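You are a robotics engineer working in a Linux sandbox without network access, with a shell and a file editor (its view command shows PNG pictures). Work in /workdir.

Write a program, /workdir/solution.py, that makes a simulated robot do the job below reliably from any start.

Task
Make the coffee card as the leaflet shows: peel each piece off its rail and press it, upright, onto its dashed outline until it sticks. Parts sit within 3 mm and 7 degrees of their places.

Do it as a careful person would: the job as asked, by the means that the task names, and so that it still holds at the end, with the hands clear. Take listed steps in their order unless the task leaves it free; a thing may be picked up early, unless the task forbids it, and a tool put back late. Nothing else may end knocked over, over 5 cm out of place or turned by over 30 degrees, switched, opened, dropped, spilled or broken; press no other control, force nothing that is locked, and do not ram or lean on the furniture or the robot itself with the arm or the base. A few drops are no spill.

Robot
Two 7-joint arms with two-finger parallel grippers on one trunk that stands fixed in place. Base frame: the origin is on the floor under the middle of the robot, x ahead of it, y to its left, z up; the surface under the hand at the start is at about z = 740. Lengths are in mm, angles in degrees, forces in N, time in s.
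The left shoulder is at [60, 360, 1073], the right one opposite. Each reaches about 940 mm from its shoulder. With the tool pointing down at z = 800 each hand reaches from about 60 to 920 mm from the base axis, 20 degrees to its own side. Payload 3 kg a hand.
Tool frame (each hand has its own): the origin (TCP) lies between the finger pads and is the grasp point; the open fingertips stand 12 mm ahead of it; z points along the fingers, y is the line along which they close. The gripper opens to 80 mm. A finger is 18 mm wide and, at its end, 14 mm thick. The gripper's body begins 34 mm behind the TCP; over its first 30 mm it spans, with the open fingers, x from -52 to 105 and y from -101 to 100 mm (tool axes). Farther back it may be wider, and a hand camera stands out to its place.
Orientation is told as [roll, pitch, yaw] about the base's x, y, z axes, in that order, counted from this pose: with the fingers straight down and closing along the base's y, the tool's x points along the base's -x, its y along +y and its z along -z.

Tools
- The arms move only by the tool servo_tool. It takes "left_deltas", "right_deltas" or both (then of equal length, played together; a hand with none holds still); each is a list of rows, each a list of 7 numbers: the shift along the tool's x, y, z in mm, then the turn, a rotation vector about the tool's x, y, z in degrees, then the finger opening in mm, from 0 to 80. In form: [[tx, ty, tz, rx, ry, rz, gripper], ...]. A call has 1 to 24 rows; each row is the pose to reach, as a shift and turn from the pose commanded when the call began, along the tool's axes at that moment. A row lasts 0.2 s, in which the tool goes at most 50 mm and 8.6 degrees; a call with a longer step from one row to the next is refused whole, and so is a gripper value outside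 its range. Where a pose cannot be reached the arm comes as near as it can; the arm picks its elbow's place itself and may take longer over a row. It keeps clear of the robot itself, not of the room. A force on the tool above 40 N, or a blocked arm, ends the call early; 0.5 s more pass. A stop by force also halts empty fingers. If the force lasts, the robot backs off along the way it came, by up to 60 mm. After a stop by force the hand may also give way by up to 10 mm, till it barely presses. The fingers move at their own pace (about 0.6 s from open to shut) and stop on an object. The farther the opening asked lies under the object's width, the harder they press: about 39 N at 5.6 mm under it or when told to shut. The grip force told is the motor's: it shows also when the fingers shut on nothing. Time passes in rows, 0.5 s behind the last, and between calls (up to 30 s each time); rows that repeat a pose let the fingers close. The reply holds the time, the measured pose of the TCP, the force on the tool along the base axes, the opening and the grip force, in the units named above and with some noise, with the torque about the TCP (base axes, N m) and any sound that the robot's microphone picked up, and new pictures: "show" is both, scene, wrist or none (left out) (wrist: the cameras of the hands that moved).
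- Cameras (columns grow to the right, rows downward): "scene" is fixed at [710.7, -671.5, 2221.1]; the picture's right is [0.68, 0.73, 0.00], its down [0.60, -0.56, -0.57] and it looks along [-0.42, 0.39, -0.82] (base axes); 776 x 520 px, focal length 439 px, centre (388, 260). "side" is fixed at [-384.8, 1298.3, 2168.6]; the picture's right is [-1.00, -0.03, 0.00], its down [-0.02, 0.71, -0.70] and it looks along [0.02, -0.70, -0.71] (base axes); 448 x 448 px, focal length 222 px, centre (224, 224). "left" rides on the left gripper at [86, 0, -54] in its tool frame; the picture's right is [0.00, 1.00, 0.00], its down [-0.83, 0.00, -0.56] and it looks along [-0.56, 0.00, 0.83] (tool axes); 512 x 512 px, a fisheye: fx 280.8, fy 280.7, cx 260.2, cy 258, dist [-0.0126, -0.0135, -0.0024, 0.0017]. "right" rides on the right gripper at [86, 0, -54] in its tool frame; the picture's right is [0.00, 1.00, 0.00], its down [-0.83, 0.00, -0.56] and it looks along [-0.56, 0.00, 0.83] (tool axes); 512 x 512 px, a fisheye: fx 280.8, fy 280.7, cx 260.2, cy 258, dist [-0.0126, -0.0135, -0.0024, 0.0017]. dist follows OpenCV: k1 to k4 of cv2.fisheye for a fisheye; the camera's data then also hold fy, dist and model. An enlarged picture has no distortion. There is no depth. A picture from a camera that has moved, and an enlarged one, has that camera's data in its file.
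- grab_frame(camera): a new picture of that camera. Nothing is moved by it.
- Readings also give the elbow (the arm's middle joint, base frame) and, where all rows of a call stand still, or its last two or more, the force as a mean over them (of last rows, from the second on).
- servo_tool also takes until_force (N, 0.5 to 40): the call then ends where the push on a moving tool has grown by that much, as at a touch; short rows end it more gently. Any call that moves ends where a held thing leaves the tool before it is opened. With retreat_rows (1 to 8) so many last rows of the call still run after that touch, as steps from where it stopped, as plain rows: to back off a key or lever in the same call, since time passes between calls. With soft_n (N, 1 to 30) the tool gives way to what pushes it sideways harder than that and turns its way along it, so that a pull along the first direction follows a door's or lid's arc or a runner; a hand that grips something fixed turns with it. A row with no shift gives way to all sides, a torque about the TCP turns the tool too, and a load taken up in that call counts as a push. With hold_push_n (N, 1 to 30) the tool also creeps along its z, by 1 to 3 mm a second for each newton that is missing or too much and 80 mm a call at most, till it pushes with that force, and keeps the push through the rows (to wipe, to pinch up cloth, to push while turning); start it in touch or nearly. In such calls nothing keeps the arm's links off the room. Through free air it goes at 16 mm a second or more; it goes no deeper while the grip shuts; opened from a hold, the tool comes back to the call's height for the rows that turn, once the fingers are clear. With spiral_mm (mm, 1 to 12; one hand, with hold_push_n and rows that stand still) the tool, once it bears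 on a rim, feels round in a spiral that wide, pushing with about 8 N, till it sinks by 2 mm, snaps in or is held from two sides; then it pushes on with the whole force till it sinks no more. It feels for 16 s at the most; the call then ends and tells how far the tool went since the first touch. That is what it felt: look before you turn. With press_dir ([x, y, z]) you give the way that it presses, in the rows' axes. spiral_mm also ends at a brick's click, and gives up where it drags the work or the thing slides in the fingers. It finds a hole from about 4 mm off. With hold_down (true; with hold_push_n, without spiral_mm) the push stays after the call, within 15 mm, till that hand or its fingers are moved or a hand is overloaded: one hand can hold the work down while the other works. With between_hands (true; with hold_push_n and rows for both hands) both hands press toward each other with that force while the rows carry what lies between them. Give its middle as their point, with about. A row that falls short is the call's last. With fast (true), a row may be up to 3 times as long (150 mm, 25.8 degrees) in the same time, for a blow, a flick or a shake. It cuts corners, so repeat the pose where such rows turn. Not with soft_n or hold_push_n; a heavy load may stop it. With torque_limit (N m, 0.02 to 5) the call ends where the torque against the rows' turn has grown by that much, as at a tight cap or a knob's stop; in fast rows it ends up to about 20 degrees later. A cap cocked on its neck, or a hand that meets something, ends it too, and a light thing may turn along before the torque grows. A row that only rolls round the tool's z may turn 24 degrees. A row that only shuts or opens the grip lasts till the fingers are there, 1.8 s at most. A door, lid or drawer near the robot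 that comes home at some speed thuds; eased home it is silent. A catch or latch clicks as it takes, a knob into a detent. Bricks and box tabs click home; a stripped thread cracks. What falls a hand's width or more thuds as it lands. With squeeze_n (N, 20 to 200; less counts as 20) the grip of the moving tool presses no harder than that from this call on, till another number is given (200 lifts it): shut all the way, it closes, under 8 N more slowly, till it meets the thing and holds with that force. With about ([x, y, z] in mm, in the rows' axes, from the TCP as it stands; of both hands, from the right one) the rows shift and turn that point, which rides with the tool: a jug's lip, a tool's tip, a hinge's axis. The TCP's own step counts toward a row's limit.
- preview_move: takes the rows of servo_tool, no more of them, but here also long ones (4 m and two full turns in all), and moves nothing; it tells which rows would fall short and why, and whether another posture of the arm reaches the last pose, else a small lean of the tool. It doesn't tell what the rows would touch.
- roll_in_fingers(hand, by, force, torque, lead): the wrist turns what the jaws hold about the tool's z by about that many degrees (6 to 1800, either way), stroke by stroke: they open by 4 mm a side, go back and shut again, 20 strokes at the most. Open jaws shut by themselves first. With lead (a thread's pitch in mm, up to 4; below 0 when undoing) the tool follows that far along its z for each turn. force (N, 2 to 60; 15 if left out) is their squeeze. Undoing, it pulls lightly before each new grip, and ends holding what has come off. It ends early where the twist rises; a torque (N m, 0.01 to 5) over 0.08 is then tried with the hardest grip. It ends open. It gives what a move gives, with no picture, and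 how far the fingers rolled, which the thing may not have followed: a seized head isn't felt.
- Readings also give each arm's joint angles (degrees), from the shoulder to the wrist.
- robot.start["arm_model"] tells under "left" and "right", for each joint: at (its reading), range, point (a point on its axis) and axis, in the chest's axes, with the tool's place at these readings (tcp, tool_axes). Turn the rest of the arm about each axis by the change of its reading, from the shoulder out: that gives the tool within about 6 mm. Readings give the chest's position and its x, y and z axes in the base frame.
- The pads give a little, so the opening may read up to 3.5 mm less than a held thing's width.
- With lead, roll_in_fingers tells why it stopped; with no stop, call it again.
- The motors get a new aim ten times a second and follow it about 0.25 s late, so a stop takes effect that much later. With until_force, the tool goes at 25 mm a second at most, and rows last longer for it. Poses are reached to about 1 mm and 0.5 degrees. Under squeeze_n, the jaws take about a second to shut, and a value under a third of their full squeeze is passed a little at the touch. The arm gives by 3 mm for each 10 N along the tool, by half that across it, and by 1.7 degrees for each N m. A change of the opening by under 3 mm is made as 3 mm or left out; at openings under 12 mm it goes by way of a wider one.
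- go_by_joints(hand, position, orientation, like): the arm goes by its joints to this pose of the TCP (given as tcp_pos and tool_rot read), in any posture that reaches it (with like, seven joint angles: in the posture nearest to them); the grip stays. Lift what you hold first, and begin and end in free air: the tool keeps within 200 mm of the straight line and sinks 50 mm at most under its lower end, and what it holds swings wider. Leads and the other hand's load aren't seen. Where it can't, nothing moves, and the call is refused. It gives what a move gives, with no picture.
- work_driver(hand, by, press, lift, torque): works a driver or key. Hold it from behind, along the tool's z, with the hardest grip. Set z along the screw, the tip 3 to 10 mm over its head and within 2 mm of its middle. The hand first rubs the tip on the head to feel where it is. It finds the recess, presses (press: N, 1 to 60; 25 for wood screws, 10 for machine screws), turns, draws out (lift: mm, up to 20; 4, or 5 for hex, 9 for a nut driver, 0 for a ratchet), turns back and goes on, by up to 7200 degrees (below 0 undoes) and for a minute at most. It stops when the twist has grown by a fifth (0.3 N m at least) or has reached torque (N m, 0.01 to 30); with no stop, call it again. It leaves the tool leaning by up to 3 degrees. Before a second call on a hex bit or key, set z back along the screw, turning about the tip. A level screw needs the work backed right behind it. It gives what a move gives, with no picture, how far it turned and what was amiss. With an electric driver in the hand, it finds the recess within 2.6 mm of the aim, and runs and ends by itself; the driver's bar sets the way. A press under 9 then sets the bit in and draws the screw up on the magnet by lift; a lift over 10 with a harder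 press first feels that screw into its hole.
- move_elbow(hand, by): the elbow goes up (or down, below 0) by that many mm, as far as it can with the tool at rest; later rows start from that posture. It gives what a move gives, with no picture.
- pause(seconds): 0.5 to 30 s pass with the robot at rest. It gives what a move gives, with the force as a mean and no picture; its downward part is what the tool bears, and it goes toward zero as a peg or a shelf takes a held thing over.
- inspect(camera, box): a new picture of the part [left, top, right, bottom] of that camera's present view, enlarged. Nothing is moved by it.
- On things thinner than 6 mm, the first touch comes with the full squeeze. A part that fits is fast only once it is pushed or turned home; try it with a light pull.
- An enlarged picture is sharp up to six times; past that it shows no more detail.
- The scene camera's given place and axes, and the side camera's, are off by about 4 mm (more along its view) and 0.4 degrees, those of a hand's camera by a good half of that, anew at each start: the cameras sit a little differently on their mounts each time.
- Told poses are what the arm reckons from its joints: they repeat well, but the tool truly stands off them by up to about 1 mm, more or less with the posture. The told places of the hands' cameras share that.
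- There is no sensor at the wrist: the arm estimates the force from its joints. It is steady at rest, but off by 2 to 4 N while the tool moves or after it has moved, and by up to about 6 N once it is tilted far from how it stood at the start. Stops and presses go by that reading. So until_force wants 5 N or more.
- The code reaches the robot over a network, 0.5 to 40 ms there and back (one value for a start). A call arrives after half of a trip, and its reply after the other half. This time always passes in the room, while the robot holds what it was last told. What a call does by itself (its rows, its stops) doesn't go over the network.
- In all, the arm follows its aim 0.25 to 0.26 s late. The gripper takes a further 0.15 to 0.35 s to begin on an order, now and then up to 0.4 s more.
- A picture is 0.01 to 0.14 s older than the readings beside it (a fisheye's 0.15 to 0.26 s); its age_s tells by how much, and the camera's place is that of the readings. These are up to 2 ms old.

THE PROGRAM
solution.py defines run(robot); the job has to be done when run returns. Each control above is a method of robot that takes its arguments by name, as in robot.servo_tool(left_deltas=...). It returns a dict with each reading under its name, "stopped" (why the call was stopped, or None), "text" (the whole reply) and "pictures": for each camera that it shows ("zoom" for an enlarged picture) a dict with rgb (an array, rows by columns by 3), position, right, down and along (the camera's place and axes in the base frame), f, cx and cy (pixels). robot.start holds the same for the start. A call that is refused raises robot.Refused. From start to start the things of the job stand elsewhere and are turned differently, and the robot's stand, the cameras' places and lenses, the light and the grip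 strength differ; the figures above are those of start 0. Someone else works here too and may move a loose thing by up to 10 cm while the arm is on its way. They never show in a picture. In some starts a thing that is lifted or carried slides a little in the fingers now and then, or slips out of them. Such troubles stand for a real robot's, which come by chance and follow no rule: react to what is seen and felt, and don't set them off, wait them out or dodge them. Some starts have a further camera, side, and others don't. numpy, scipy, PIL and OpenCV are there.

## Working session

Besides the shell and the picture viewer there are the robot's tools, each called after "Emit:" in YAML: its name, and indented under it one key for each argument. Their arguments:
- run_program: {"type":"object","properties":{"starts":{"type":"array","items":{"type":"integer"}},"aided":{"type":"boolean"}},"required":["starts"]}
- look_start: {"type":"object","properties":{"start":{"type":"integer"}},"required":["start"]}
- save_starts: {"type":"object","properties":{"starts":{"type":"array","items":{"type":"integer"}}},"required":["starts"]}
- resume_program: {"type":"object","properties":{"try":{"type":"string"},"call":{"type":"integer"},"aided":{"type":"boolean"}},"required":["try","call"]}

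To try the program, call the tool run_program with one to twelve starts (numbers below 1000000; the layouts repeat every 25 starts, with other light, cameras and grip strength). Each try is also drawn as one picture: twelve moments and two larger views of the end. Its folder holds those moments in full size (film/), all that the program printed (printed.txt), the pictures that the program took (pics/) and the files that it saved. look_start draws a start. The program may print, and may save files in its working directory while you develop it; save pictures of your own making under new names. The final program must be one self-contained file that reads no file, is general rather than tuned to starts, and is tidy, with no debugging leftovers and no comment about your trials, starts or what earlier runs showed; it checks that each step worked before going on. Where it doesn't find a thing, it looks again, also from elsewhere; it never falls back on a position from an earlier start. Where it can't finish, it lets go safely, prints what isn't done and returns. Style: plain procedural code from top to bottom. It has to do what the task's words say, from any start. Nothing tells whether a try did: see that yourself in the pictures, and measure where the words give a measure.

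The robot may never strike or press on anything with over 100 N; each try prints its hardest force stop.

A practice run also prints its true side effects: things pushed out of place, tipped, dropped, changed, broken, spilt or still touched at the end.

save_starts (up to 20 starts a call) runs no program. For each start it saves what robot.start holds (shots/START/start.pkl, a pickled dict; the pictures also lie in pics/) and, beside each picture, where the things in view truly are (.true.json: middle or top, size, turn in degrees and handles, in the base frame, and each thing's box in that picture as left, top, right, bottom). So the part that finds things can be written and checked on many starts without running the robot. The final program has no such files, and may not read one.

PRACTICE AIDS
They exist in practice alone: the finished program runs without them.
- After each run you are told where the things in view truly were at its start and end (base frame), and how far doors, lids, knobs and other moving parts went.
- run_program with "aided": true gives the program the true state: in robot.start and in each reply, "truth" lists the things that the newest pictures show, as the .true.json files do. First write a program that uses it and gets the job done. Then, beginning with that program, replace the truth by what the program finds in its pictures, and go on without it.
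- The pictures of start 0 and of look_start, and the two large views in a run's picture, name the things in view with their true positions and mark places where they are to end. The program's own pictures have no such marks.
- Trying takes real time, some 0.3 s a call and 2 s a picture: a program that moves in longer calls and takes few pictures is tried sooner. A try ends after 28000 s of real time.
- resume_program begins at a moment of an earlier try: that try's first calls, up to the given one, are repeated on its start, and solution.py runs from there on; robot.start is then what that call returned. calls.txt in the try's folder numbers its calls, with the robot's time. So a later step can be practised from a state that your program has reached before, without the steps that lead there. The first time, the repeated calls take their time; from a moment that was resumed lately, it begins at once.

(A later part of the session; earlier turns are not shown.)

```bash
cd /workdir && cat src/arms.py src/devtail.py src/blowtail.py src/setup.py src/exp7.py
```

```text
# ---------------------------------------------------------------- the arms
# A hand's pose is the point between its fingertips and its yaw. Lean tips the hand away from its camera;
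# roll lifts one fingertip above the other.

def tool_axes(angles):
    return Rotation.from_euler("xyz", angles, degrees=True).as_matrix() @ POINTING_DOWN


def tool(job, hand):
    return np.array(job.reading[hand + "_tcp_pos"], float), tool_axes(job.reading[hand + "_tool_rot"])


def tips_of(position, axes):
    return np.r_[position + TIP * axes[:, 2], np.degrees(np.arctan2(-axes[0, 1], axes[1, 1]))]


def hand_pose(job, hand):
    return tips_of(*tool(job, hand))


def raised(pose, by):
    return pose + [0, 0, by, 0]


def at_height(pose, height):
    return raised(pose, height - pose[2])


def sag(lean, width=TIP_WIDTH):
    """How far the middle of a leaning fingertip stays above a support of that width."""
    return width / 2 * np.sin(np.radians(lean))


def play(job, hand, rows, **options):
    """Runs rows of six numbers; False if the call was stopped."""
    rows = [[*map(float, row), float(job.opening[hand])] for row in rows]
    job.reading = job.robot.servo_tool(**{hand + "_deltas": rows}, **options)
    return not job.reading["stopped"]


def move(job, hand, pose, step=40.0, rest=1, **options):
    """Goes straight to a pose and stays there for some rows; False if it was stopped or fell short."""
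    position, axes = job.aim[hand]
    goal = tool_axes([job.roll[hand], -job.lean[hand], pose[3]])
    way = pose[:3] - TIP * goal[:, 2] - position
    turn = Rotation.from_matrix(axes.T @ goal).as_rotvec(degrees=True)
    count = min(int(max(np.linalg.norm(way) / step, np.linalg.norm(turn) / 8)) + 1, 24 - rest)
    rows = [np.r_[axes.T @ way, turn] * min(k / count, 1) for k in range(1, count + rest + 1)]
    through = play(job, hand, rows, **options)

    # Rows count from the pose last commanded: keep track of it, and let the readings draw out what drifts.
    gone = tool(job, hand)[0] - position
    part = 1.0 if through else np.clip(gone @ way / (way @ way + 1e-9), 0, 1)
    miss = gone - part * way
    if np.linalg.norm(miss[:2]) > 5 + abs(miss[2]) / 3:
        job.aim[hand] = tool(job, hand)
        return False
    job.aim[hand] = (position + part * way + 0.25 * miss * (np.linalg.norm(miss) < 2.5),
                     axes @ Rotation.from_rotvec(part * turn, degrees=True).as_matrix())
    return through


def move_to_height(job, hand, height, **options):
    """Goes straight up or down."""
    return move(job, hand, at_height(tips_of(*job.aim[hand]), height), **options)


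def touch_down(job, hand, height):
    """Goes down gently to that height or until something is touched; True if it touched."""
    return not move_to_height(job, hand, height, step=1.2, rest=0, until_force=5.5)


def set_fingers(job, hand, opening):
    job.opening[hand] = min(opening, 80.0)
    play(job, hand, np.zeros((2, 6)))


def lift_clear(job, hand):
    """Rises straight up to where the fingertips pass over everything on the board."""
    if hand_pose(job, hand)[2] < job.mat + HOVER - 5:
        move_to_height(job, hand, job.mat + HOVER + 5, step=10.0)


def park(job, hand):
    if hand not in job.parked:
        lift_clear(job, hand)
        job.lean[hand] = 0.0
        move(job, hand, np.array([*job.shoulder[hand][:2] + [400, 120 * SIDES[hand]], job.mat + 250, 0]))
        job.parked.add(hand)


def travel(job, hand, pose, lean, step=40.0):
    """Takes a hand to a pose above the board, with the other hand out of the way."""
    for other in SIDES.keys() - {hand}:
        park(job, other)
    job.parked.discard(hand)
    lift_clear(job, hand)
    job.lean[hand], job.mat = lean, job.mat_felt[hand]
    for _ in range(3):
        if move(job, hand, pose, step, rest=3) and np.linalg.norm((hand_pose(job, hand) - pose)[:3]) < 2:
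            return True
        job.aim[hand] = tool(job, hand)
        if job.reading["stopped"]:
            break
    return False


def ways_to_reach(job, poses):
    """The ways for one hand to take all these poses, as (cost, hand, lean). Leaning reaches farther but grips worse."""
    for hand, side in SIDES.items():
        twist = max(abs(wrapped(pose[3] + 45 * side)) for pose in poses)
        for lean in range(16):
            back = WRIST * np.sin(np.radians(lean))
            spare = REACH - max(np.linalg.norm(pose[:2] - turned([back, 0], pose[3]) - job.shoulder[hand][:2])
                                for pose in poses)
            if spare > 0:
                yield lean ** 2 / 5 + max(twist - 60, 0) / 3 + max(8 - spare, 0) - spare / 100, hand, lean


# ---------------------------------------------------------------- the hand cameras

def pad_model(eye):
    parts = []
    for outline in (PAD, PAD * [1, -1, 1]):
        for start, end in zip(outline[:-1], outline[1:]):
            along = np.diff(seen_at(eye, np.array([start, end]), 0.0), axis=0)[0]
            count = int(2 * np.linalg.norm(along))
            parts.append(np.c_[np.linspace(start, end, count, endpoint=False),
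                               np.tile([*turned(along, 90), 1, 0], (count, 1))])
    return np.vstack(parts)


def calibrate(job, hand):
    """Works out where the hand's camera truly sits, from where it sees the pads of the open fingers."""
    picture = job.robot.grab_frame(camera=hand)["pictures"][hand]
    position, axes = tool(job, hand)
    mount = dict(picture, position=axes.T @ (picture["position"] - position),
                 **{axis: axes.T @ picture[axis] for axis in CAMERA_AXES})
    level = dict(mount, **{key: POINTING_DOWN @ mount[key] for key in ("position", *CAMERA_AXES)})
    score, pads = match([level], lambda pose, eye: pad_model(eye), np.zeros(4), 10, 0, 10)[0]
    job.mount[hand], job.mount_error[hand] = mount, POINTING_DOWN @ pads[:3]
    return score > GOOD_FIT


def take_picture(job, hand, points=None):
    """A picture from the hand's camera, enlarged around the points if there are any."""
    position, axes = tool(job, hand)
    error = axes @ job.mount_error[hand]
    if points is None:
        picture = job.robot.grab_frame(camera=hand)["pictures"][hand]
    else:
        mount = job.mount[hand]
        pixels = project(dict(mount, position=position + axes @ mount["position"] - error,
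                              **{axis: axes @ mount[axis] for axis in CAMERA_AXES}), points)
        size = min(mount["rgb"].shape[:2])
        low, high = pixels.min(0).clip(0, size), pixels.max(0).clip(0, size)
        half = max((high - low).max() / 2, size / 12)
        middle = ((low + high) / 2).clip(half, size - half)
        box = [int(edge) for edge in (*middle - half, *middle + half)]
        picture = job.robot.inspect(camera=hand, box=box)["pictures"]["zoom"]
    tips, gap = hand_pose(job, hand), job.reading[hand + "_finger_gap"] / 2 + 2
    blind = [(tips, (-13, gap), (1e4, 1e4)), (tips, (-13, -1e4), (1e4, -gap)), (tips, (100, -1e4), (1e4, 1e4))]
    return dict(picture, position=picture["position"] - error, blind=blind)


def corners(pose, half):
    return on_face(pose, rectangle(*half))


# ======================= development only
import time as _time
_log = []
_J = [None]
def L(*a):
    t = _J[0].reading.get('clock', 0) if _J[0] else 0
    _log.append('%6.1f ' % t + ' '.join(str(np.round(x, 2).tolist()) if isinstance(x, (np.ndarray, float, np.floating)) else str(x) for x in a))
    open('log.txt', 'a').write(_log[-1] + '\n')
_npic = [0]; _goal = [None]
_match = match
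_last = [None]
def match(pictures, model_at, guess, reach, swing, depth, count=1):
    t = _time.process_time(); r = _match(pictures, model_at, guess, reach, swing, depth, count)
    _last[0] = ([round(float(f[0]), 2) for f in r], r[0][1], 'dz', r[0][1][2] - guess[2], 'guess', guess, 't %.1f' % (_time.process_time() - t))
    return r
_fit = fit
def fit(pictures, piece, *a, **k):
    r = _fit(pictures, piece, *a, **k)
    L('    fit', piece.name, 'pic', _npic[0], *_last[0])
    return r
_ll = looks_like
def looks_like(pictures, piece, pose):
    r = _ll(pictures, piece, pose)
    if not r and len(pictures) == 1: L('    colour rejected', piece.name)
    return r
_fh = find_held
def find_held(job, picture, piece, hand, held):
    r = _fh(job, picture, piece, hand, held)
    L('    held', piece.name, 'pic', _npic[0], 'shift', r - held, 'now', r)
    if not close_to(r, held, 2.5, 5): _ev('SLID(%.1f,%.1f,%.0f)' % tuple(relative(held, r)[[0, 1, 3]]))
    if r is held: _ev('HELD?')
    return r
_take = take_picture
def take_picture(job, hand, points=None):
    p = _take(job, hand, points); _npic[0] += 1
    import pickle
    pickle.dump({k: v for k, v in p.items() if k != 'rgb'}, open('p%03d.pkl' % _npic[0], 'wb'))
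    return p
_play = play
def play(job, hand, rows, **o):
    _J[0] = job
    ok = _play(job, hand, rows, **o); r = job.reading
    L('        ', hand[0], len(rows), np.round(hand_pose(job, hand), 1), 'err', np.round(hand_pose(job, hand) - _goal[0], 1) if _goal[0] is not None else '', 'F', r[hand + '_ft_force'], 'gap', r[hand + '_finger_gap'], r[hand + '_grip_force'], (r['stopped'] or '').replace('the force on the tool changed by as much as was asked', 'TOUCH').split('; the commanded')[0][:160], ('SOUND ' + str(r['sound'])) if r.get('sound') else '')
    return ok
_move = move
def move(job, hand, pose, step=40.0, rest=1, **o):
    _goal[0] = pose; return _move(job, hand, pose, step, rest, **o)
_sum = []
def _wrap(name, show):
    f = globals()[name]
    def g(*a, **k):
        _J[0] = a[0]; L(' ', name, '...'); r = f(*a, **k); L(' ', name, '=>', *show(a, r)); return r
    globals()[name] = g
def _ev(s):
    _sum.append(s); open('sum.txt', 'w').write(' '.join(_sum) + '\n'); return s
_wrap('calibrate', lambda a, r: (r, _last[0][0], a[0].mount_error[a[1]]))
_wrap('survey', lambda a, r: (r, _ev('S' if r else 'S!'), a[0].board, {k: len(v) for k, v in a[0].loose.items()}))
_wrap('choose', lambda a, r: (_ev('\n' + a[1].name + ' ' + (('%s/%d/%d%s' % (r.hand[0], r.grasp[3], r.lean, ' -+'[::1][(0,2,1)[r.name[1]]].strip() + '>' * int(r.halfway))) if r else 'NONE')),))
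_wrap('pick_up', lambda a, r: (r, 'mat', a[0].mat, _ev('PICKFAIL') if r is None else ''))
_wrap('line_up', lambda a, r: (r, _ev('LINEFAIL') if r is None else ''))
_wrap('slide', lambda a, r: (r, _ev('SLIDE')))
_wrap('lay_down', lambda a, r: (r, _ev('LAYFAIL') if not r else ''))
_wrap('check_place', lambda a, r: (r, _ev('UNSEEN' if not r else '%.1f,%.1f,%.1f' % tuple((a[1].offset - a[1].slot)[[0, 1, 3]]))))
_wrap('press', lambda a, r: (r, _ev('P' if r else 'PRESSFAIL')))
_wrap('firm_up', lambda a, r: (r, _ev('F' if r else 'FIRMFAIL')))
_st = {}
_rp = release_pose
def release_pose(job, piece, held, hand):
    r = _rp(job, piece, held, hand); _st['goal'] = r; _st['slot'] = pose_on_card(job, piece); return r
_ld = lay_down
def lay_down(job, piece, held, grip):
    r = _ld(job, piece, held, grip); _st['tips'] = hand_pose(job, grip.hand) if r else None; return r
_fl = find_lying
def find_lying(picture, piece, guess):
    r = _fl(picture, piece, guess)
    if piece.slope.any() or r is None: L('    lying', r, piece.slope, _ev('slope(%.0f,%.0f)%s@%d' % (*piece.slope, '' if r is not None else 'NOFIT', _npic[0])))
    return r
_cp = check_place
def check_place(job, piece, hand):
    r = _cp(job, piece, hand)
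    if r and _st.get('tips') is not None:
        g, t = _st['goal'], _st.pop('tips'); s1, s2, p = _st['slot'], compose(pose_on_card(job, piece.parent), piece.slot), pose_on_card(job, piece)
        T = lambda d: np.round(turned(d[:2], -g[3]) * [-1, 1], 2)
        L('  ERR', piece.name.replace(' ', '_'), hand, round(g[3]), job.lean[hand], 'arm', *T(t - g), 'held', *T(p - compose(t, relative(g, s1))), 'parent', *T(s1 - s2), 'total', *T(p - s2), 'turn', wrapped(p[3] - s2[3]), 'dz', t[2] - g[2])
    return r
_run = run
def run(robot):
    t = _time.time()
    try:
        _run(robot)
        if 'after' in globals(): after(_J[0])
    finally:
        L('END real', _time.time() - t)
        print(' '.join(x.strip() for x in _sum if 'FAIL' in x or 'UNSEEN' in x or 'NONE' in x or x[0] in 'SH'))


def offsets(job, hand='left', which=None):
    out = {}
    for i, p in enumerate(job.pieces):
        if not p.stuck or (which and i not in which): continue
        keep = p.offset
        ways = [w for w in ways_to_reach(job, [pose_on_card(job, p)]) if w[1] == hand]
        lean = min(ways, default=[15])[-1]
        job.opening[hand] = 80; travel(job, hand, at_height(pose_on_card(job, p) - [10, 0, 0, 0], job.mat + 38), lean)
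        if _cp(job, p, hand): out[i] = p.offset.copy()
        else: p.offset = keep
    return out


def blow(job, speed=50., hand='left'):
    overlook(job, hand); board = job.board
    k = SIDES[hand]; end = compose(board, np.array([-330. * k, 0, 0, 0])); g = np.array([end[0], end[1] + 110 * k, job.mat - 7.5, -90. * k])
    lean = min([w for w in ways_to_reach(job, [g]) if w[1] == hand], default=[15])[-1]
    job.opening[hand] = 0; travel(job, hand, raised(g, 50), lean); move(job, hand, g, step=12., rest=2)
    move(job, hand, g + [0, -135 * k, 0, 0], step=speed + 18, rest=2, fast=True)
    L('BLOW', hand_pose(job, hand) - g, job.reading['stopped'])
    job.aim[hand] = tool(job, hand); move(job, hand, hand_pose(job, hand) + [0, 15 * k, 0, 0], step=10.); lift_clear(job, hand); move_to_height(job, hand, job.mat + 80)
    job.opening[hand] = 80; old = job.board.copy(); survey(job, hand)
    return job.board - old


def after(job, which=None):
    if not any(p.stuck for p in job.pieces): return
    a = offsets(job, which=which); moved = blow(job); b = offsets(job, which=which)
    print('board', np.round(moved[:2]), 'slips', ' '.join('%d:%.1f' % (i, np.linalg.norm((a[i] - b[i])[:2])) if i in a and i in b else '%d:?' % i for i, p in enumerate(job.pieces) if p.stuck and (not which or i in which)))


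def setup(robot, stuck, start=None):
    start = start or robot.start
    card = new_piece("card"); pieces = []
    for name, onto, u, v in LEAFLET:
        pieces.append(new_piece(name, next(piece for piece in [card, *pieces] if piece.name == onto), (u, v)))
    for p in (pieces[:stuck] if isinstance(stuck, int) else [pieces[i] for i in stuck]): p.stuck = True; p.offset = p.slot.copy()
    shoulder = {h: np.array([60., 360. * s, 1073.]) for h, s in SIDES.items()}
    job = SimpleNamespace(robot=robot, reading=start, shoulder=shoulder, card=card, pieces=pieces, card_pose=None,
                          loose={}, mat=751., board=np.array([700., 80, 751, -90]), parked=set(),
                          opening=dict.fromkeys(SIDES, 80.0), lean=dict.fromkeys(SIDES, 0.0), roll=dict.fromkeys(SIDES, 0.0), mount={}, mount_error={})
    job.aim = {hand: tool(job, hand) for hand in SIDES}; _J[0] = job; job.mat_felt = dict.fromkeys(SIDES, job.mat)
    for hand in SIDES:
        park(job, hand); set_fingers(job, hand, 80); set_fingers(job, hand, 80); calibrate(job, hand)
    survey(job, 'left')
    return job




def run(robot):
    job = setup(robot, NSTUCK)
    after(job, (5, 6))
NSTUCK = 13
```

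```bash
cd /workdir && cat src/geo.py src/match.py src/things.py; cat lg.sh errs.py t44.py; ls runs | tail -30
```

```text
# ---------------------------------------------------------------- geometry
# A pose is [x, y, z, turn] of a level face; u runs to its right and v to its top.

def turned(points, degrees):
    c, s = np.cos(np.radians(degrees)), np.sin(np.radians(degrees))
    return np.asarray(points, float) @ np.array([[c, s], [-s, c]])


def wrapped(degrees):
    return (degrees + 180.0) % 360.0 - 180.0


def on_face(pose, points):
    """Points (u, v) or (u, v, height) of a face, in the frame that its pose is given in."""
    points = np.asarray(points, float)
    heights = points[..., 2:].sum(-1, keepdims=True)
    return np.concatenate([turned(points[..., :2], pose[3]), heights], -1) + pose[:3]


def tipped(points, slope):
    """Points of a face that rises by these angles toward u and toward v."""
    points = on_face(np.zeros(4), points)
    return Rotation.from_rotvec([slope[1], -slope[0], 0], degrees=True).apply(points)


def compose(pose, offset):
    return np.r_[on_face(pose, offset[:3]), wrapped(pose[3] + offset[3])]


def relative(pose, other):
    return np.r_[turned(other[:2] - pose[:2], -pose[3]), other[2] - pose[2], wrapped(other[3] - pose[3])]


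def inverse(offset):
    return relative(offset, np.zeros(4))


def close_to(pose, other, distance, angle):
    return np.linalg.norm((pose - other)[:2]) < distance and abs(wrapped(pose[3] - other[3])) < angle


def sampled(line, inset=0.0):
    """Points half a millimetre apart along a polyline, and the normals to its right."""
    line = np.asarray(line, float).reshape(-1, 2)
    run = np.r_[0, np.cumsum(np.hypot(*np.diff(line, axis=0).T))]
    def at(s):
        return np.c_[np.interp(s, run, line[:, 0]), np.interp(s, run, line[:, 1])]
    s = np.arange(0.25, run[-1], 0.5)
    normals = turned(at(s + 0.4) - at(s - 0.4), -90)
    normals /= np.linalg.norm(normals, axis=1, keepdims=True)
    return at(s) - inset * normals, normals


def project(picture, points):
    rays = np.asarray(points, float) - picture["position"]
    x, y, z = (rays @ np.asarray(picture[axis]) for axis in ("right", "down", "along"))
    if picture.get("model") == "fisheye":
        radius = np.maximum(np.hypot(x, y), 1e-9)
        angle = np.arctan2(radius, z)
        gain = angle * np.polyval([*picture["dist"][::-1], 1.0], angle ** 2) / radius
    else:
        gain = 1.0 / np.maximum(z, 1e-6)
    return np.stack([picture["cx"] + picture["f"] * x * gain,
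                     picture["cy"] + picture.get("fy", picture["f"]) * y * gain], -1)


def seen_at(eye, points, height):
    """Where the sight lines from the eye through the points cross a level plane."""
    rays = points - eye
    return eye[:2] + rays[..., :2] * ((height - eye[2]) / rays[..., 2:])
# ---------------------------------------------------------------- matching edges and dashed lines
# A model is a set of points (u, v, height), each with its normal and two weights: for an edge between
# two colours, and for a drawn line (1 if dark, -1 if light).

def in_sight(picture, points):
    """False for points that the fingers, or the piece in them, hide."""
    clear = np.ones(points.shape[:-1], bool)
    for pose, low, high in picture.get("blind", ()):
        spot = turned(seen_at(picture["position"], points, pose[2]) - pose[:2], -pose[3])
        clear &= ((spot < low) | (spot > high)).any(-1)
    return clear


def colours_at(pictures, points):
    """The colours of a grid of points, each from the first picture that shows it, and which are shown."""
    colours = np.zeros(points.shape, np.float32)
    shown = np.zeros(points.shape[:-1], bool)
    for picture in pictures:
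        pixels = project(picture, points).astype(np.float32)
        fresh = ((pixels > 1) & (pixels < np.array(picture["rgb"].shape[1::-1]) - 2)).all(-1)
        fresh &= in_sight(picture, points) & ~shown
        smooth = cv2.GaussianBlur(picture["rgb"].astype(np.float32), (0, 0), 0.6)
        colours[fresh] = cv2.remap(smooth, pixels, None, cv2.INTER_CUBIC)[fresh].clip(0)
        shown |= fresh
    return colours, shown


def top_view(pictures, pose, half, scale):
    """The pictures laid out flat on a face, at scale pixels a millimetre and half pixels to each side."""
    u, v = np.meshgrid(*(np.arange(-h, h + 1) / scale for h in half))
    return colours_at(pictures, on_face(pose, np.stack([u, v], -1)))


def edge_field(view, covered, scale):
    """Edges and dark lines as doubled-angle vectors, the contrast around them, and where both hold."""
    width = max(0.3 * scale, 0.7)
    smooth = cv2.GaussianBlur(np.log(view + 30), (0, 0), width)
    du, dv = (cv2.Sobel(smooth, cv2.CV_32F, *order) * (scale / 8) for order in ((1, 0), (0, 1)))
    uu, uv, vv = (cv2.Sobel(smooth.sum(2), cv2.CV_32F, *order) * (scale ** 2 / 20)
                  for order in ((2, 0), (1, 1), (0, 2)))
    slope = np.sqrt((du * du + dv * dv).sum(2)) + 1e-6
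    field = np.dstack([(du * du - dv * dv).sum(2) / slope, (2 * du * dv).sum(2) / slope, uu - vv, 2 * uv])
    known = cv2.erode(covered.astype(np.uint8), np.ones((3, 3), np.uint8), iterations=int(3 * width) + 2)
    field *= known[..., None]
    energy = cv2.GaussianBlur((field ** 2).sum(2), (0, 0), 1.5 * width)
    grain = 2 * np.median(energy[known > 0]) if known.any() else 0.0
    return field, np.sqrt(energy + np.float32(grain + 1e-4))[..., None], known[..., None].astype(np.float32)


def values_at(image, pixels):
    return np.stack([map_coordinates(image[..., i], pixels.T[::-1], order=1) for i in range(image.shape[2])], -1)


def spread(limit, step):
    """Evenly spaced values such that all between -limit and limit lie within half a step of one."""
    count = max(int(np.ceil(2 * limit / step)), 1)
    return (np.arange(count) - (count - 1) / 2) * 2 * limit / count


def match(pictures, model_at, guess, reach, swing, depth, count=1):
    """Fits model_at(pose, eye) to pictures from one eye, within reach (mm), swing (degrees) and depth (mm) of the guess.

    Gives the best few fits as (score, pose); a score near 1 means that all visible edges agree.
    """
    eye = np.asarray(pictures[0]["position"])

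    def laid(model, offset):
        points = on_face(compose(guess, offset), model[:, :3])
        spots = turned(seen_at(eye, points, guess[2]) - guess[:2], -guess[3])
        angle = 2 * (np.arctan2(model[:, 4], model[:, 3]) + np.radians(offset[3]))
        direction = np.c_[np.cos(angle), np.sin(angle)]
        return spots, np.c_[direction * model[:, 5:6], direction * model[:, 6:]]

    def placed(u, v, rise, turn):
        """The offset from the guess of a model that is seen at (u, v) and lies rise higher on that sight line."""
        to_eye = relative(guess, np.r_[eye, 0])[:3] - [u, v, 0]
        return np.r_[np.array([u, v, 0]) + to_eye / to_eye[2] * np.clip(rise, -1.4 * depth, 1.4 * depth), turn]

    def agreement(field, model, values):
        spots, wanted = laid(model, placed(*values))
        return (values_at(field, spots * scale + half) * wanted).sum(1)

    model = model_at(guess, eye)
    size = np.abs(model[:, :2]).max()
    rise_step, turn_step = 1.4 * (eye[2] - guess[2]) / size, min(5.0, np.degrees(1.4 / size))
    trials = [(rise, turn) for rise in spread(depth, rise_step) for turn in spread(swing, turn_step)]
    layouts = [laid(model, placed(0, 0, *trial)) for trial in trials]
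    span = np.ceil(2 * np.max([np.abs(spots).max(0) for spots, _ in layouts], 0)).astype(int) + 4
    slack = np.ceil(2 * np.broadcast_to(reach, 2)).astype(int)
    fine = int(np.clip(450 // (span + slack).max(), 1, 4))
    scale, half = 2 * fine, (span + slack) * fine
    field, contrast, known = edge_field(*top_view(pictures, guess, half, scale), scale)
    level, sharp = field / contrast, field / np.sqrt(contrast)
    rough = np.ascontiguousarray(cv2.GaussianBlur(level, (0, 0), 0.3 * scale)[::fine, ::fine])

    best = np.full(2 * slack[::-1] + 1, -np.inf, np.float32)
    best_trial = np.zeros(best.shape, int)
    for index, (spots, wanted) in enumerate(layouts):
        template = np.zeros((*(2 * span[::-1] + 1), 4), np.float32)
        np.add.at(template, tuple((np.rint(2 * spots).astype(int) + span).T[::-1]), wanted)
        votes = cv2.matchTemplate(rough, template, cv2.TM_CCORR)
        best_trial[votes > best] = index
        best = np.maximum(best, votes)

    fits = []
    units = np.array([0.4, 0.4, min(rise_step, depth) / 3, turn_step / 3])
    options = dict(initial_simplex=np.eye(5)[:, 1:], xatol=0.05, fatol=0.1)
    for _ in range(count):
        row, column = np.unravel_index(best.argmax(), best.shape)
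        values = np.array([(column - slack[0]) / 2, (row - slack[1]) / 2, *trials[best_trial[row, column]]])
        cv2.circle(best, (int(column), int(row)), int(min(20, slack.max() // 2)), -1e9, -1)
        model = model_at(compose(guess, placed(*values)), eye)
        values += units * minimize(lambda k: -agreement(sharp, model, values + k * units).sum(), np.zeros(4),
                                   method="Nelder-Mead", options=options).x
        visible = values_at(known, laid(model, placed(*values))[0] * scale + half).sum()
        score = np.minimum(agreement(level, model, values), 1).sum() / max(visible, min(0.6 * len(model), 250))
        fits.append((score, compose(guess, placed(*values))))
    return sorted(fits, key=lambda fit: -fit[0])
# ---------------------------------------------------------------- finding the pieces

def new_piece(name, parent=None, slot=(0, 0)):
    """slot: where it belongs on its parent; offset: where it was last seen there, once it is laid down."""
    piece = SimpleNamespace(name=name, kind=KINDS[name], parent=parent, children=[], offset=None, stuck=False,
                            slot=np.array([*slot, KINDS[name].thickness, 0.0]), slope=np.zeros(2))
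    if parent:
        parent.children.append(piece)
    return piece


def pose_on_card(job, piece):
    """Where the card, or a piece on it, is expected; for a piece not yet laid down, its outline."""
    if piece.parent is None:
        return np.array([job.card_pose[0], job.card_pose[1], job.mat + piece.kind.thickness, job.card_pose[3]])
    return compose(pose_on_card(job, piece.parent), piece.slot if piece.offset is None else piece.offset)


def over_card(job, pose):
    return (np.abs(relative(job.card_pose, pose)[:2]) < job.card.kind.half + 5).all()


def by_the_rails(job, pose):
    return abs(relative(job.card_pose, pose)[0]) > RAILS_FROM


def floor_under(job, pose, points):
    """The height of the topmost of mat, card and stuck pieces under any of these points of a face."""
    tops = [job.mat]
    for piece in [job.card] + [piece for piece in job.pieces if piece.stuck]:
        top = pose_on_card(job, piece)
        if (np.abs(on_face(relative(top, pose), points)[:, :2]) < piece.kind.half).all(1).any():
            tops.append(top[2])
    return max(tops)


def finger_floors(job, grasp, width):
    """The heights of what lies under the two fingertips when they are open for a piece of that width."""
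    steps = np.linspace(-TIP_WIDTH / 2, TIP_WIDTH / 2, 7)
    tip = np.array([(x, y + (width + TIP_WIDTH) / 2) for x in steps for y in steps])
    return np.array([floor_under(job, grasp, tip * [1, side]) for side in (1, -1)])


def hemmed_in(job, piece, pose, grip):
    """Whether a stuck neighbour keeps a fingertip from getting down beside a piece that lies on the card."""
    return over_card(job, pose) and (finger_floors(job, compose(pose, grip.grasp), grip.width).max()
                                     > floor_under(job, pose, sampled(piece.kind.outline, 2.0)[0]) + 1.5)


def grips_on(piece):
    """The ways to pinch a piece: the fingertips' pose on it, its width there and a cost that favours its middle."""
    for yaw, cost in piece.kind.yaws:
        x, y = turned(sampled(piece.kind.outline)[0], -yaw).T
        for end in (0, -1, 1):
            shift = end * max(x.max() - 34, 6)
            span = y[np.abs(x - shift) < TIP_WIDTH / 2]
            spot = turned([shift, (span.max() + span.min()) / 2], yaw)
            for turn in (yaw, yaw - 180):
                yield SimpleNamespace(name=(yaw, end), grasp=np.r_[spot, 0, turn], width=np.ptp(span),
                                      cost=cost + 200 * abs(end))


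def strokes(line, inset=0.0, edge=1, ink=0):
    points, normals = sampled(line, inset)
    return np.c_[points, np.zeros(len(points)), normals, np.tile([edge, ink], (len(points), 1))]


def model_of(piece, pose, eye, leave_out=None):
    """A piece's edges as the eye sees them, with its print, its free outlines and the pieces on it."""
    rim = strokes(piece.kind.outline)
    facing = ((relative(pose, np.r_[eye, 0])[:2] - rim[:, :2]) * rim[:, 3:5]).sum(1) > 0.25 * (eye[2] - pose[2])
    parts = [rim, rim[facing] - [0, 0, piece.kind.thickness, 0, 0, 0, 0]]
    parts += [strokes(*mark) for mark in piece.kind.marks]
    for child in piece.children:
        if child is leave_out:
            continue
        if child.stuck:
            offset, part = child.offset, model_of(child, compose(pose, child.offset), eye, leave_out)
        else:
            offset, part = child.slot * [1, 1, 0, 1], strokes(child.kind.outline, DASH_INSET, 0, piece.kind.ink)
        parts.append(np.c_[on_face(offset, part[:, :3]), turned(part[:, 3:5], offset[3]), part[:, 5:]])
    model = np.vstack(parts)
    return np.c_[tipped(model[:, :3], piece.slope), model[:, 3:]]


def looks_like(pictures, piece, pose):
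    """Whether the face has the piece's colour and stands out, which a mere dashed outline doesn't."""
    around = sampled(piece.kind.outline, -2.0)[0]
    shades = []
    for points in (piece.kind.plain, around):
        colours, shown = colours_at(pictures, on_face(pose, tipped(points, piece.slope))[None])
        if not shown.any():
            return False
        shades.append(np.log(colours[shown] + 20))
    face, tint = np.median(shades[0], 0), piece.kind.tint
    return (np.linalg.norm(face[[0, 2]] - face[1] - tint) < max(0.4, 0.55 * np.hypot(*tint))
            and np.percentile(np.linalg.norm(shades[1] - face, axis=1), 70) > 0.25)


def fit(pictures, piece, guess, reach, swing, depth=0.0, count=1, leave_out=None):
    """The best fits of a piece near the guess as (score, pose); with depth, its apparent size sets its height."""
    return match(pictures, lambda pose, eye: model_of(piece, pose, eye, leave_out), guess, reach, swing, depth, count)


def find(pictures, piece, guess, reach, swing, depth=0.0, count=1, least=GOOD_FIT):
    """The poses of the fits that are good in shape and colour, the best first."""
    return [pose for score, pose in fit(pictures, piece, guess, reach, swing, depth, count)
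            if score > least and looks_like(pictures, piece, pose)]


def find_lying(picture, piece, guess):
    """The pose of a loose piece, or None. Where it leans on something and fits badly as level, its slope is set."""
    def fit_with(rises):
        piece.slope = np.degrees(rises / piece.kind.half.clip(14)).clip(-40, 40)
        return fit([picture], piece, guess, 14, min(700 / piece.kind.half[0], 20), depth=6)[0]

    score, pose = fit_with(np.zeros(2))
    if score < SURE_FIT:
        search = minimize(lambda rises: -fit_with(rises)[0], np.zeros(2), method="Nelder-Mead",
                          options=dict(initial_simplex=[(4, 0), (-2, 3.5), (-2, -3.5)], xatol=0.5, fatol=0.1))
        score, pose = fit_with(search.x * (-search.fun > score + 0.15))
    return pose if score > GOOD_FIT and looks_like([picture], piece, pose) else None


def track(picture, piece, guess, swing, least, leave_out=None):
    """The pose of a partly hidden piece, or None. Farther from the guess it has to fit clearly better."""
    near_score, near = fit([picture], piece, guess, 2.5, swing, leave_out=leave_out)[0]
    far_score, far = fit([picture], piece, guess, 12, swing, count=3, leave_out=leave_out)[0]
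    if far_score > max(near_score + 0.1, GOOD_FIT):
        return far
    return near if near_score > least else None


def brought_to(picture, pose, height):
    """A fitted pose, slid along its sight line to a height that is known better."""
    return np.r_[seen_at(picture["position"], pose[:3], height), height, pose[3]]


def find_board(picture, height):
    """The pose of the green board in a wide picture, and whether all of it is in view."""
    under = np.array([*picture["position"][:2], height, 0.0])
    view, shown = top_view([picture], under, (300, 300), 0.5)
    red, green, blue = np.log(view + 20).transpose(2, 0, 1)
    mask = shown & (green - red > 0.17) & (green > blue - 0.05)
    mask = cv2.morphologyEx(mask.astype(np.uint8), cv2.MORPH_OPEN, np.ones((3, 3), np.uint8))
    blobs = cv2.findContours(mask, cv2.RETR_EXTERNAL, cv2.CHAIN_APPROX_SIMPLE)[0]
    if not blobs or max(map(cv2.contourArea, blobs)) < 2000:
        return None, False
    middle, size, angle = cv2.minAreaRect(max(blobs, key=cv2.contourArea))
    angle += 90 * (size[0] < size[1])
    pose = compose(under, np.array([2 * (middle[0] - 300), 2 * (middle[1] - 300), 0, angle % 180 - 180]))
    return pose, np.abs(2 * np.sort(size)[::-1] - BOARD).max() < 40
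# lg.sh RUN PATTERN NTH LINES : the log from the nth line matching the pattern on, with repeated fits dropped
f=$(ls -d runs/$1*|head -1)/log.txt; n=$(grep -n "$2" $f | sed -n "$3p" | cut -d: -f1)
sed -n "$n,\$p" $f | awk '/fit .* pic/{k=$4 $5 $6; if(k==last){held=$0; next}; last=k} {if(held!=""){print held; held=""}; print}' | cut -c1-175 | head -$4
import sys,glob,re,numpy as np
np.set_printoptions(suppress=True,precision=2,linewidth=170)
rows={}
for a in sys.argv[1:]:
  for f in glob.glob(f'runs/{a}*/log.txt'):
    for l in open(f):
        if ' ERR ' in l:
            w=l.split(); n=w[2].split('_')[-1] if 'cup' in w[2] else w[2]; n+=' lean' if float(w[5])>0 else ''
            rows.setdefault(n,[]).append([float(w[i]) for i in (7,8,10,11,13,14,16,17,19,21)])
print('arm x y, held x y, parent x y, total x y, turn, dz')
for n,r in sorted(rows.items()):
    r=np.array(r); print(n.ljust(12),str(len(r)).rjust(3),'mean',r.mean(0),'\n'+' '*17+'sd  ',r.std(0),'max %.1f'%np.hypot(r[:,6],r[:,7]).max())
from rp import *
import sys
ims=[]
for a in sys.argv[1:]:
    r,n=a.split(':'); ims.append(cv2.resize(cv2.rotate(pic(r,int(n))['rgb'],cv2.ROTATE_180),(340,340),interpolation=cv2.INTER_AREA))
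cv2.imwrite('my/a.png',np.hstack(ims)[:,:,::-1])
073_start34
073_start36
073_start37
073_start38
074_start34
074_start36
074_start37
074_start38
075_start38
076_start38
077_start38
078_start38
079_start38
080_start36
081_start36
082_start32
083_start32
084_start32
085_start32
086_start32
087_start32
088_start36
089_start36
090_start26
090_start28
090_start32
090_start37
091_start28
092_start28
093_start28
```

```bash
cd /workdir && sh lg.sh 090_start28 "press \.\.\." 7 48; sh lg.sh 090_start28 "firm_up \.\.\." 5 48
```

```text
 651.6   press ...
 653.9          l 2 [702.9, 30.0, 784.0, -90.0] err [-0.9, -0.0, 0.3, 0.0] F [-0.1, -0.6, -1.7] gap 0.0 30.4  
 655.4          l 1 [703.1, 21.3, 766.6, -90.1] err [-0.8, -0.4, -0.8, -0.2] F [-0.7, 0.9, -0.9] gap 0.0 30.3  
 657.7          l 5 [704.3, 22.4, 760.0, -90.0] err [0.4, 0.7, 0.4, -0.1] F [-1.7, 0.8, -0.1] gap 0.0 29.9  
 659.0          l 4 [704.2, 22.3, 757.9, -90.0] err [0.3, 0.6, -1.7, -0.1] F [-1.5, 0.5, 0.2] gap 0.0 30.5  
 660.0          l 2 [704.1, 22.1, 759.5, -90.0] err [0.2, 0.4, -0.1, -0.1] F [-1.6, 0.6, 0.1] gap 0.0 30.0  
 661.3          l 4 [703.9, 22.3, 757.5, -90.0] err [-0.0, 0.6, -2.1, -0.1] F [-1.5, 0.5, -0.1] gap 0.0 30.1  
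 662.3          l 2 [704.0, 22.1, 759.8, -90.0] err [0.1, 0.4, 0.2, -0.1] F [-1.8, 0.1, 0.1] gap 0.0 30.3  
 663.6          l 4 [704.2, 22.0, 757.4, -90.0] err [0.3, 0.3, -2.2, -0.1] F [-1.3, 0.0, 0.2] gap 0.0 30.5  
 664.6          l 2 [704.1, 22.3, 759.9, -90.0] err [0.2, 0.6, 0.3, -0.1] F [-1.0, -0.4, -0.5] gap 0.0 30.1  
 665.9          l 4 [704.1, 22.1, 757.0, -90.0] err [0.2, 0.4, -2.6, -0.1] F [-0.7, 0.2, 1.2] gap 0.0 30.1  
 666.9          l 2 [704.0, 22.2, 760.0, -90.0] err [0.2, 0.5, 0.4, -0.1] F [-0.7, 0.2, -1.1] gap 0.0 30.5  
 668.2          l 4 [704.3, 22.2, 757.1, -90.0] err [0.4, 0.5, -2.5, -0.1] F [-0.1, -0.7, 1.7] gap 0.0 30.4  
 669.1          l 2 [703.9, 22.1, 760.0, -90.0] err [0.1, 0.4, 0.4, -0.1] F [-0.4, -0.9, -1.2] gap 0.0 30.0  
 670.5          l 4 [704.0, 22.0, 757.1, -90.0] err [0.1, 0.3, -2.5, -0.1] F [-0.6, -0.4, 2.0] gap 0.0 30.3  
 671.4          l 2 [703.6, 22.3, 759.9, -90.0] err [-0.3, 0.6, 0.3, -0.1] F [-0.5, -0.3, -1.1] gap 0.0 30.3  
 672.8          l 4 [703.9, 22.2, 757.2, -90.0] err [-0.0, 0.5, -2.4, -0.1] F [-1.2, 0.1, 2.2] gap 0.0 30.3  
 673.7          l 2 [703.6, 22.4, 759.6, -90.0] err [-0.3, 0.7, 0.0, -0.1] F [-0.5, -0.7, -1.0] gap 0.0 30.0  
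 675.1          l 4 [703.5, 22.2, 757.1, -90.0] err [-0.4, 0.5, -2.5, -0.1] F [-2.3, 0.4, 3.6] gap 0.0 30.0  
 676.0          l 2 [703.8, 21.4, 759.6, -90.1] err [-0.0, -0.3, 0.0, -0.2] F [-0.9, -0.3, -1.6] gap 0.0 30.2  
 677.4          l 4 [703.4, 21.6, 756.8, -90.1] err [-0.5, -0.1, -2.8, -0.2] F [-2.1, 0.2, 3.7] gap 0.0 30.5  
 678.3          l 2 [703.8, 22.7, 760.0, -90.0] err [-0.1, 1.0, 0.4, -0.1] F [-0.6, 0.2, -1.0] gap 0.0 29.9  
 679.6          l 4 [703.6, 22.0, 757.1, -90.1] err [-0.3, 0.3, -2.5, -0.1] F [-0.3, 0.5, 4.9] gap 0.0 30.1  
 680.6          l 2 [703.4, 22.2, 760.1, -90.0] err [-0.5, 0.5, 0.5, -0.1] F [-0.7, -0.7, -1.3] gap 0.0 30.5  
 681.9          l 4 [703.3, 22.3, 757.0, -90.1] err [-0.6, 0.6, -2.6, -0.1] F [-2.2, 0.6, 8.3] gap 0.0 30.1  
 682.9          l 2 [704.0, 21.7, 759.7, -90.0] err [0.2, -0.0, 0.1, -0.1] F [-0.2, 0.6, -0.6] gap 0.0 30.4  
 684.2          l 4 [703.2, 22.2, 756.9, -90.1] err [-0.7, 0.5, -2.7, -0.1] F [-1.9, -0.5, 11.0] gap 0.0 30.1  
 685.2          l 2 [703.3, 22.4, 759.9, -90.0] err [-0.6, 0.7, 0.3, -0.1] F [-0.3, 0.0, -1.0] gap 0.0 30.1  
 686.1          l 2 [703.9, 22.0, 767.5, -90.0] err [-0.1, 0.1, 0.1, -0.1] F [-0.1, 0.2, -0.5] gap 0.0 30.5  
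 686.9          l 1 [703.9, 22.0, 767.4, -90.0] err [-0.0, 0.3, 0.5, -0.1] F [-0.2, 0.1, -0.5] gap 0.0 30.5  
 688.4          l 5 [703.6, 21.9, 759.2, -90.0] err [-0.3, 0.2, 0.1, -0.1] F [-0.6, -0.2, 0.5] gap 0.0 30.1  
 689.8          l 4 [703.6, 21.9, 757.1, -90.0] err [-0.3, 0.2, -2.0, -0.1] F [-1.9, 0.7, 4.0] gap 0.0 29.7  
 690.7          l 2 [703.7, 21.8, 759.1, -90.0] err [-0.2, 0.1, -0.0, -0.1] F [-0.6, 0.3, -0.3] gap 0.0 30.2  
 692.0          l 4 [703.7, 21.8, 757.2, -90.0] err [-0.2, 0.1, -1.9, -0.1] F [-1.2, 0.2, 2.9] gap 0.0 31.0  
 693.0          l 2 [703.9, 22.0, 758.9, -90.0] err [0.1, 0.3, -0.2, -0.1] F [-0.9, -0.3, -0.2] gap 0.0 29.8  
 694.3          l 4 [703.9, 21.8, 757.1, -90.0] err [-0.0, 0.1, -2.0, -0.1] F [-1.5, -0.1, 2.9] gap 0.0 30.4  
 695.3          l 2 [703.7, 21.9, 759.1, -90.0] err [-0.1, 0.2, -0.0, -0.1] F [-0.1, -0.6, 0.2] gap 0.0 31.4  
 696.6          l 4 [703.9, 21.9, 757.0, -90.0] err [-0.0, 0.2, -2.1, -0.1] F [-0.5, -0.9, 0.9] gap 0.0 30.0  
 697.6          l 2 [703.7, 21.9, 759.3, -90.0] err [-0.2, 0.2, 0.2, -0.1] F [-0.1, -0.5, -0.2] gap 0.0 30.3  
 698.9          l 4 [703.5, 21.7, 757.2, -90.0] err [-0.4, -0.0, -1.9, -0.1] F [0.2, -0.4, 0.8] gap 0.0 30.8  
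 699.9          l 2 [703.7, 21.7, 759.0, -90.0] err [-0.2, -0.0, -0.1, -0.1] F [0.0, -0.5, 0.5] gap 0.0 30.3  
 700.8          l 2 [703.8, 22.0, 767.2, -90.0] err [-0.0, 0.3, 0.3, -0.1] F [-1.0, -0.4, -0.7] gap 0.0 30.5  
 702.1          l 4 [703.9, 30.1, 781.2, -90.0] err [0.1, -0.1, -0.5, -0.0] F [-1.4, -0.3, -1.5] gap 60.0 0.1  
 702.1   press => True P
 702.1   check_place ...
 702.1     fit white panel pic 43 [0.83] [698.44, 11.05, 753.7, -90.17] dz 0.0 guess [698.45, 11.03, 753.7, -90.19] t 0.3
 702.1     fit white panel pic 43 [0.83, 0.47, 0.43] [698.44, 11.05, 753.7, -90.17] dz 0.0 guess [698.45, 11.03, 753.7, -90.19] t 0.4
 702.1     fit oval pic 43 [0.91] [703.86, 30.18, 756.7, -89.83] dz 0.0 guess [704.0, 29.43, 756.7, -90.17] t 0.2
1391.3   firm_up ...
1392.4          l 3 [745.3, 28.4, 780.4, -90.4] err [0.0, 0.2, -0.3, -0.0] F [-0.7, 0.0, -2.5] gap 80.1 0.0  
1394.0          l 5 [698.8, 12.3, 778.6, -90.4] err [-0.0, 0.5, -0.1, 0.1] F [-0.4, 0.4, 0.1] gap 80.1 0.2  
1394.0   check_place ...
1394.0     fit card pic 87 [0.78] [728.96, 11.17, 751.7, -90.15] dz 0.0 guess [728.78, 11.72, 751.7, -90.34] t 0.4
1394.0     fit card pic 87 [0.8, 0.59, 0.54] [728.95, 11.17, 751.7, -90.15] dz 0.0 guess [728.78, 11.72, 751.7, -90.34] t 0.6
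1394.0     fit white panel pic 87 [0.76] [699.05, 11.24, 753.7, -90.23] dz 0.0 guess [698.46, 11.25, 753.7, -90.15] t 0.6
1394.0   check_place => True 0.0,0.6,-0.1
1397.6          l 2 [698.8, 12.2, 778.7, -90.4] err [-0.0, 0.4, -0.0, 0.1] F [-0.3, 0.4, 0.1] gap 0.0 30.5  
1398.6          l 2 [674.5, 8.5, 764.9, -90.4] err [0.5, 0.7, -0.3, -0.1] F [0.0, -0.7, -1.5] gap 0.0 30.7  
1400.1          l 5 [674.3, 7.9, 757.6, -90.4] err [0.3, 0.1, 0.2, -0.2] F [-0.5, -0.4, -0.5] gap 0.0 30.1  
1401.5          l 4 [674.5, 8.0, 755.8, -90.4] err [0.5, 0.2, -1.6, -0.2] F [-0.5, -1.1, -0.9] gap 0.0 30.5  
1402.4          l 2 [674.2, 8.1, 757.3, -90.4] err [0.2, 0.3, -0.1, -0.2] F [-0.5, -1.1, -1.5] gap 0.0 30.2  
1403.7          l 4 [674.2, 7.9, 755.1, -90.4] err [0.2, 0.1, -2.3, -0.2] F [-0.4, -0.9, -0.9] gap 0.0 30.4  
1404.7          l 2 [674.2, 8.0, 757.2, -90.4] err [0.2, 0.2, -0.2, -0.2] F [-0.8, -0.4, -1.9] gap 0.0 30.4  
1406.0          l 4 [674.1, 8.0, 755.0, -90.4] err [0.1, 0.2, -2.4, -0.2] F [-0.4, -0.3, -1.7] gap 0.0 30.3  
1407.0          l 2 [674.3, 7.9, 757.3, -90.4] err [0.3, 0.1, -0.1, -0.2] F [-0.4, -0.2, -1.9] gap 0.0 29.9  
1408.3          l 4 [674.3, 7.8, 754.9, -90.4] err [0.3, -0.0, -2.5, -0.1] F [-1.0, 0.2, 0.2] gap 0.0 30.0  
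1409.3          l 2 [674.3, 7.9, 756.7, -90.4] err [0.3, 0.1, -0.7, -0.2] F [-1.1, 0.1, -2.0] gap 0.0 30.0  
1410.6          l 4 [674.2, 8.1, 754.8, -90.4] err [0.2, 0.3, -2.6, -0.1] F [-1.5, 0.7, 0.8] gap 0.0 30.5  
1411.6          l 2 [674.1, 7.8, 758.1, -90.4] err [0.1, -0.0, 0.7, -0.1] F [-0.4, 0.2, -2.7] gap 0.0 30.5  
1412.9          l 4 [674.4, 8.1, 754.8, -90.4] err [0.4, 0.3, -2.6, -0.1] F [-1.1, 0.5, 0.2] gap 0.0 30.2  
1413.8          l 2 [674.0, 7.8, 758.0, -90.4] err [-0.0, -0.0, 0.6, -0.1] F [-0.8, 0.2, -2.7] gap 0.0 30.1  
1415.2          l 4 [673.9, 7.9, 754.9, -90.4] err [-0.1, 0.1, -2.5, -0.1] F [-1.2, 0.3, 0.3] gap 0.0 30.5  
1416.1          l 2 [674.0, 8.1, 757.4, -90.4] err [-0.0, 0.3, 0.0, -0.2] F [-0.1, -0.7, -2.1] gap 0.0 30.1  
1417.5          l 4 [674.0, 8.4, 754.8, -90.4] err [-0.0, 0.6, -2.6, -0.1] F [-1.5, -0.1, 2.0] gap 0.0 30.6  
1418.4          l 2 [674.4, 7.6, 757.1, -90.4] err [0.4, -0.2, -0.3, -0.2] F [0.0, -1.0, -3.3] gap 0.0 30.4  
1419.8          l 4 [673.7, 8.3, 754.7, -90.5] err [-0.3, 0.5, -2.7, -0.2] F [-1.2, -0.7, 2.1] gap 0.0 30.3  
1420.7          l 2 [674.0, 7.6, 756.8, -90.4] err [-0.0, -0.2, -0.6, -0.2] F [-0.1, -0.4, -3.1] gap 0.0 30.3  
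1422.1          l 4 [673.7, 8.3, 754.8, -90.4] err [-0.3, 0.4, -2.6, -0.2] F [-1.2, -1.3, 4.4] gap 0.0 30.6  
1423.0          l 2 [674.4, 7.6, 757.4, -90.4] err [0.4, -0.2, 0.0, -0.2] F [-1.2, 0.1, -2.3] gap 0.0 30.8  
1424.0          l 2 [674.0, 7.9, 765.5, -90.4] err [-0.1, 0.1, 0.3, -0.1] F [-1.1, -0.8, -2.9] gap 0.0 30.3  
1424.7          l 1 [673.9, 7.5, 764.5, -90.4] err [-0.1, -0.3, -0.3, -0.2] F [-1.0, -0.5, -3.0] gap 0.0 30.4  
1426.2          l 5 [673.8, 7.6, 757.1, -90.4] err [-0.2, -0.2, 0.1, -0.2] F [-0.7, -0.7, -1.6] gap 0.0 30.5  
1427.6          l 4 [673.7, 7.8, 754.9, -90.5] err [-0.3, -0.0, -2.1, -0.2] F [-1.4, -1.5, 1.4] gap 0.0 30.2  
1428.5          l 2 [673.5, 7.8, 756.9, -90.4] err [-0.5, -0.0, -0.1, -0.2] F [-1.4, -0.9, -1.9] gap 0.0 30.3  
1429.9          l 4 [673.6, 8.1, 754.9, -90.4] err [-0.4, 0.3, -2.1, -0.1] F [-1.9, -0.3, 0.8] gap 0.0 30.0  
1430.8          l 2 [673.6, 7.9, 756.8, -90.4] err [-0.4, 0.1, -0.2, -0.2] F [-1.3, -0.4, -2.0] gap 0.0 30.3  
1432.2          l 4 [673.9, 7.9, 755.1, -90.4] err [-0.1, 0.1, -1.9, -0.1] F [-1.9, 0.0, 0.9] gap 0.0 30.4  
1433.1          l 2 [673.5, 8.0, 757.0, -90.4] err [-0.5, 0.2, -0.0, -0.2] F [-1.5, -0.2, -1.9] gap 0.0 29.8  
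1434.5          l 4 [673.8, 8.0, 754.9, -90.4] err [-0.2, 0.2, -2.1, -0.2] F [-1.6, 0.1, -0.4] gap 0.0 30.1  
1435.4          l 2 [673.8, 7.9, 757.1, -90.4] err [-0.2, 0.1, 0.1, -0.2] F [-0.9, 0.0, -2.2] gap 0.0 30.3  
1436.8          l 4 [673.6, 8.2, 755.0, -90.4] err [-0.4, 0.4, -2.0, -0.2] F [-0.6, -0.1, -1.6] gap 0.0 30.4  
1437.7          l 2 [673.6, 8.1, 756.8, -90.4] err [-0.4, 0.3, -0.2, -0.2] F [-1.0, 0.2, -2.4] gap 0.0 30.3  
1438.6          l 2 [673.7, 8.0, 764.8, -90.4] err [-0.2, 0.2, -0.0, -0.1] F [-0.9, 0.0, -2.3] gap 0.0 30.6  
1438.6   firm_up => True F
1439.8          l 3 [673.7, 8.3, 780.8, -90.4] err [-0.2, 0.5, 0.1, -0.2] F [0.5, 0.0, -2.0] gap 0.0 30.6  
1443.7          l 16 [459.8, 479.2, 1002.6, -0.1] err [-0.2, -0.8, 1.9, -0.1] F [-1.2, -0.6, -2.5] gap 0.0 30.2  
```

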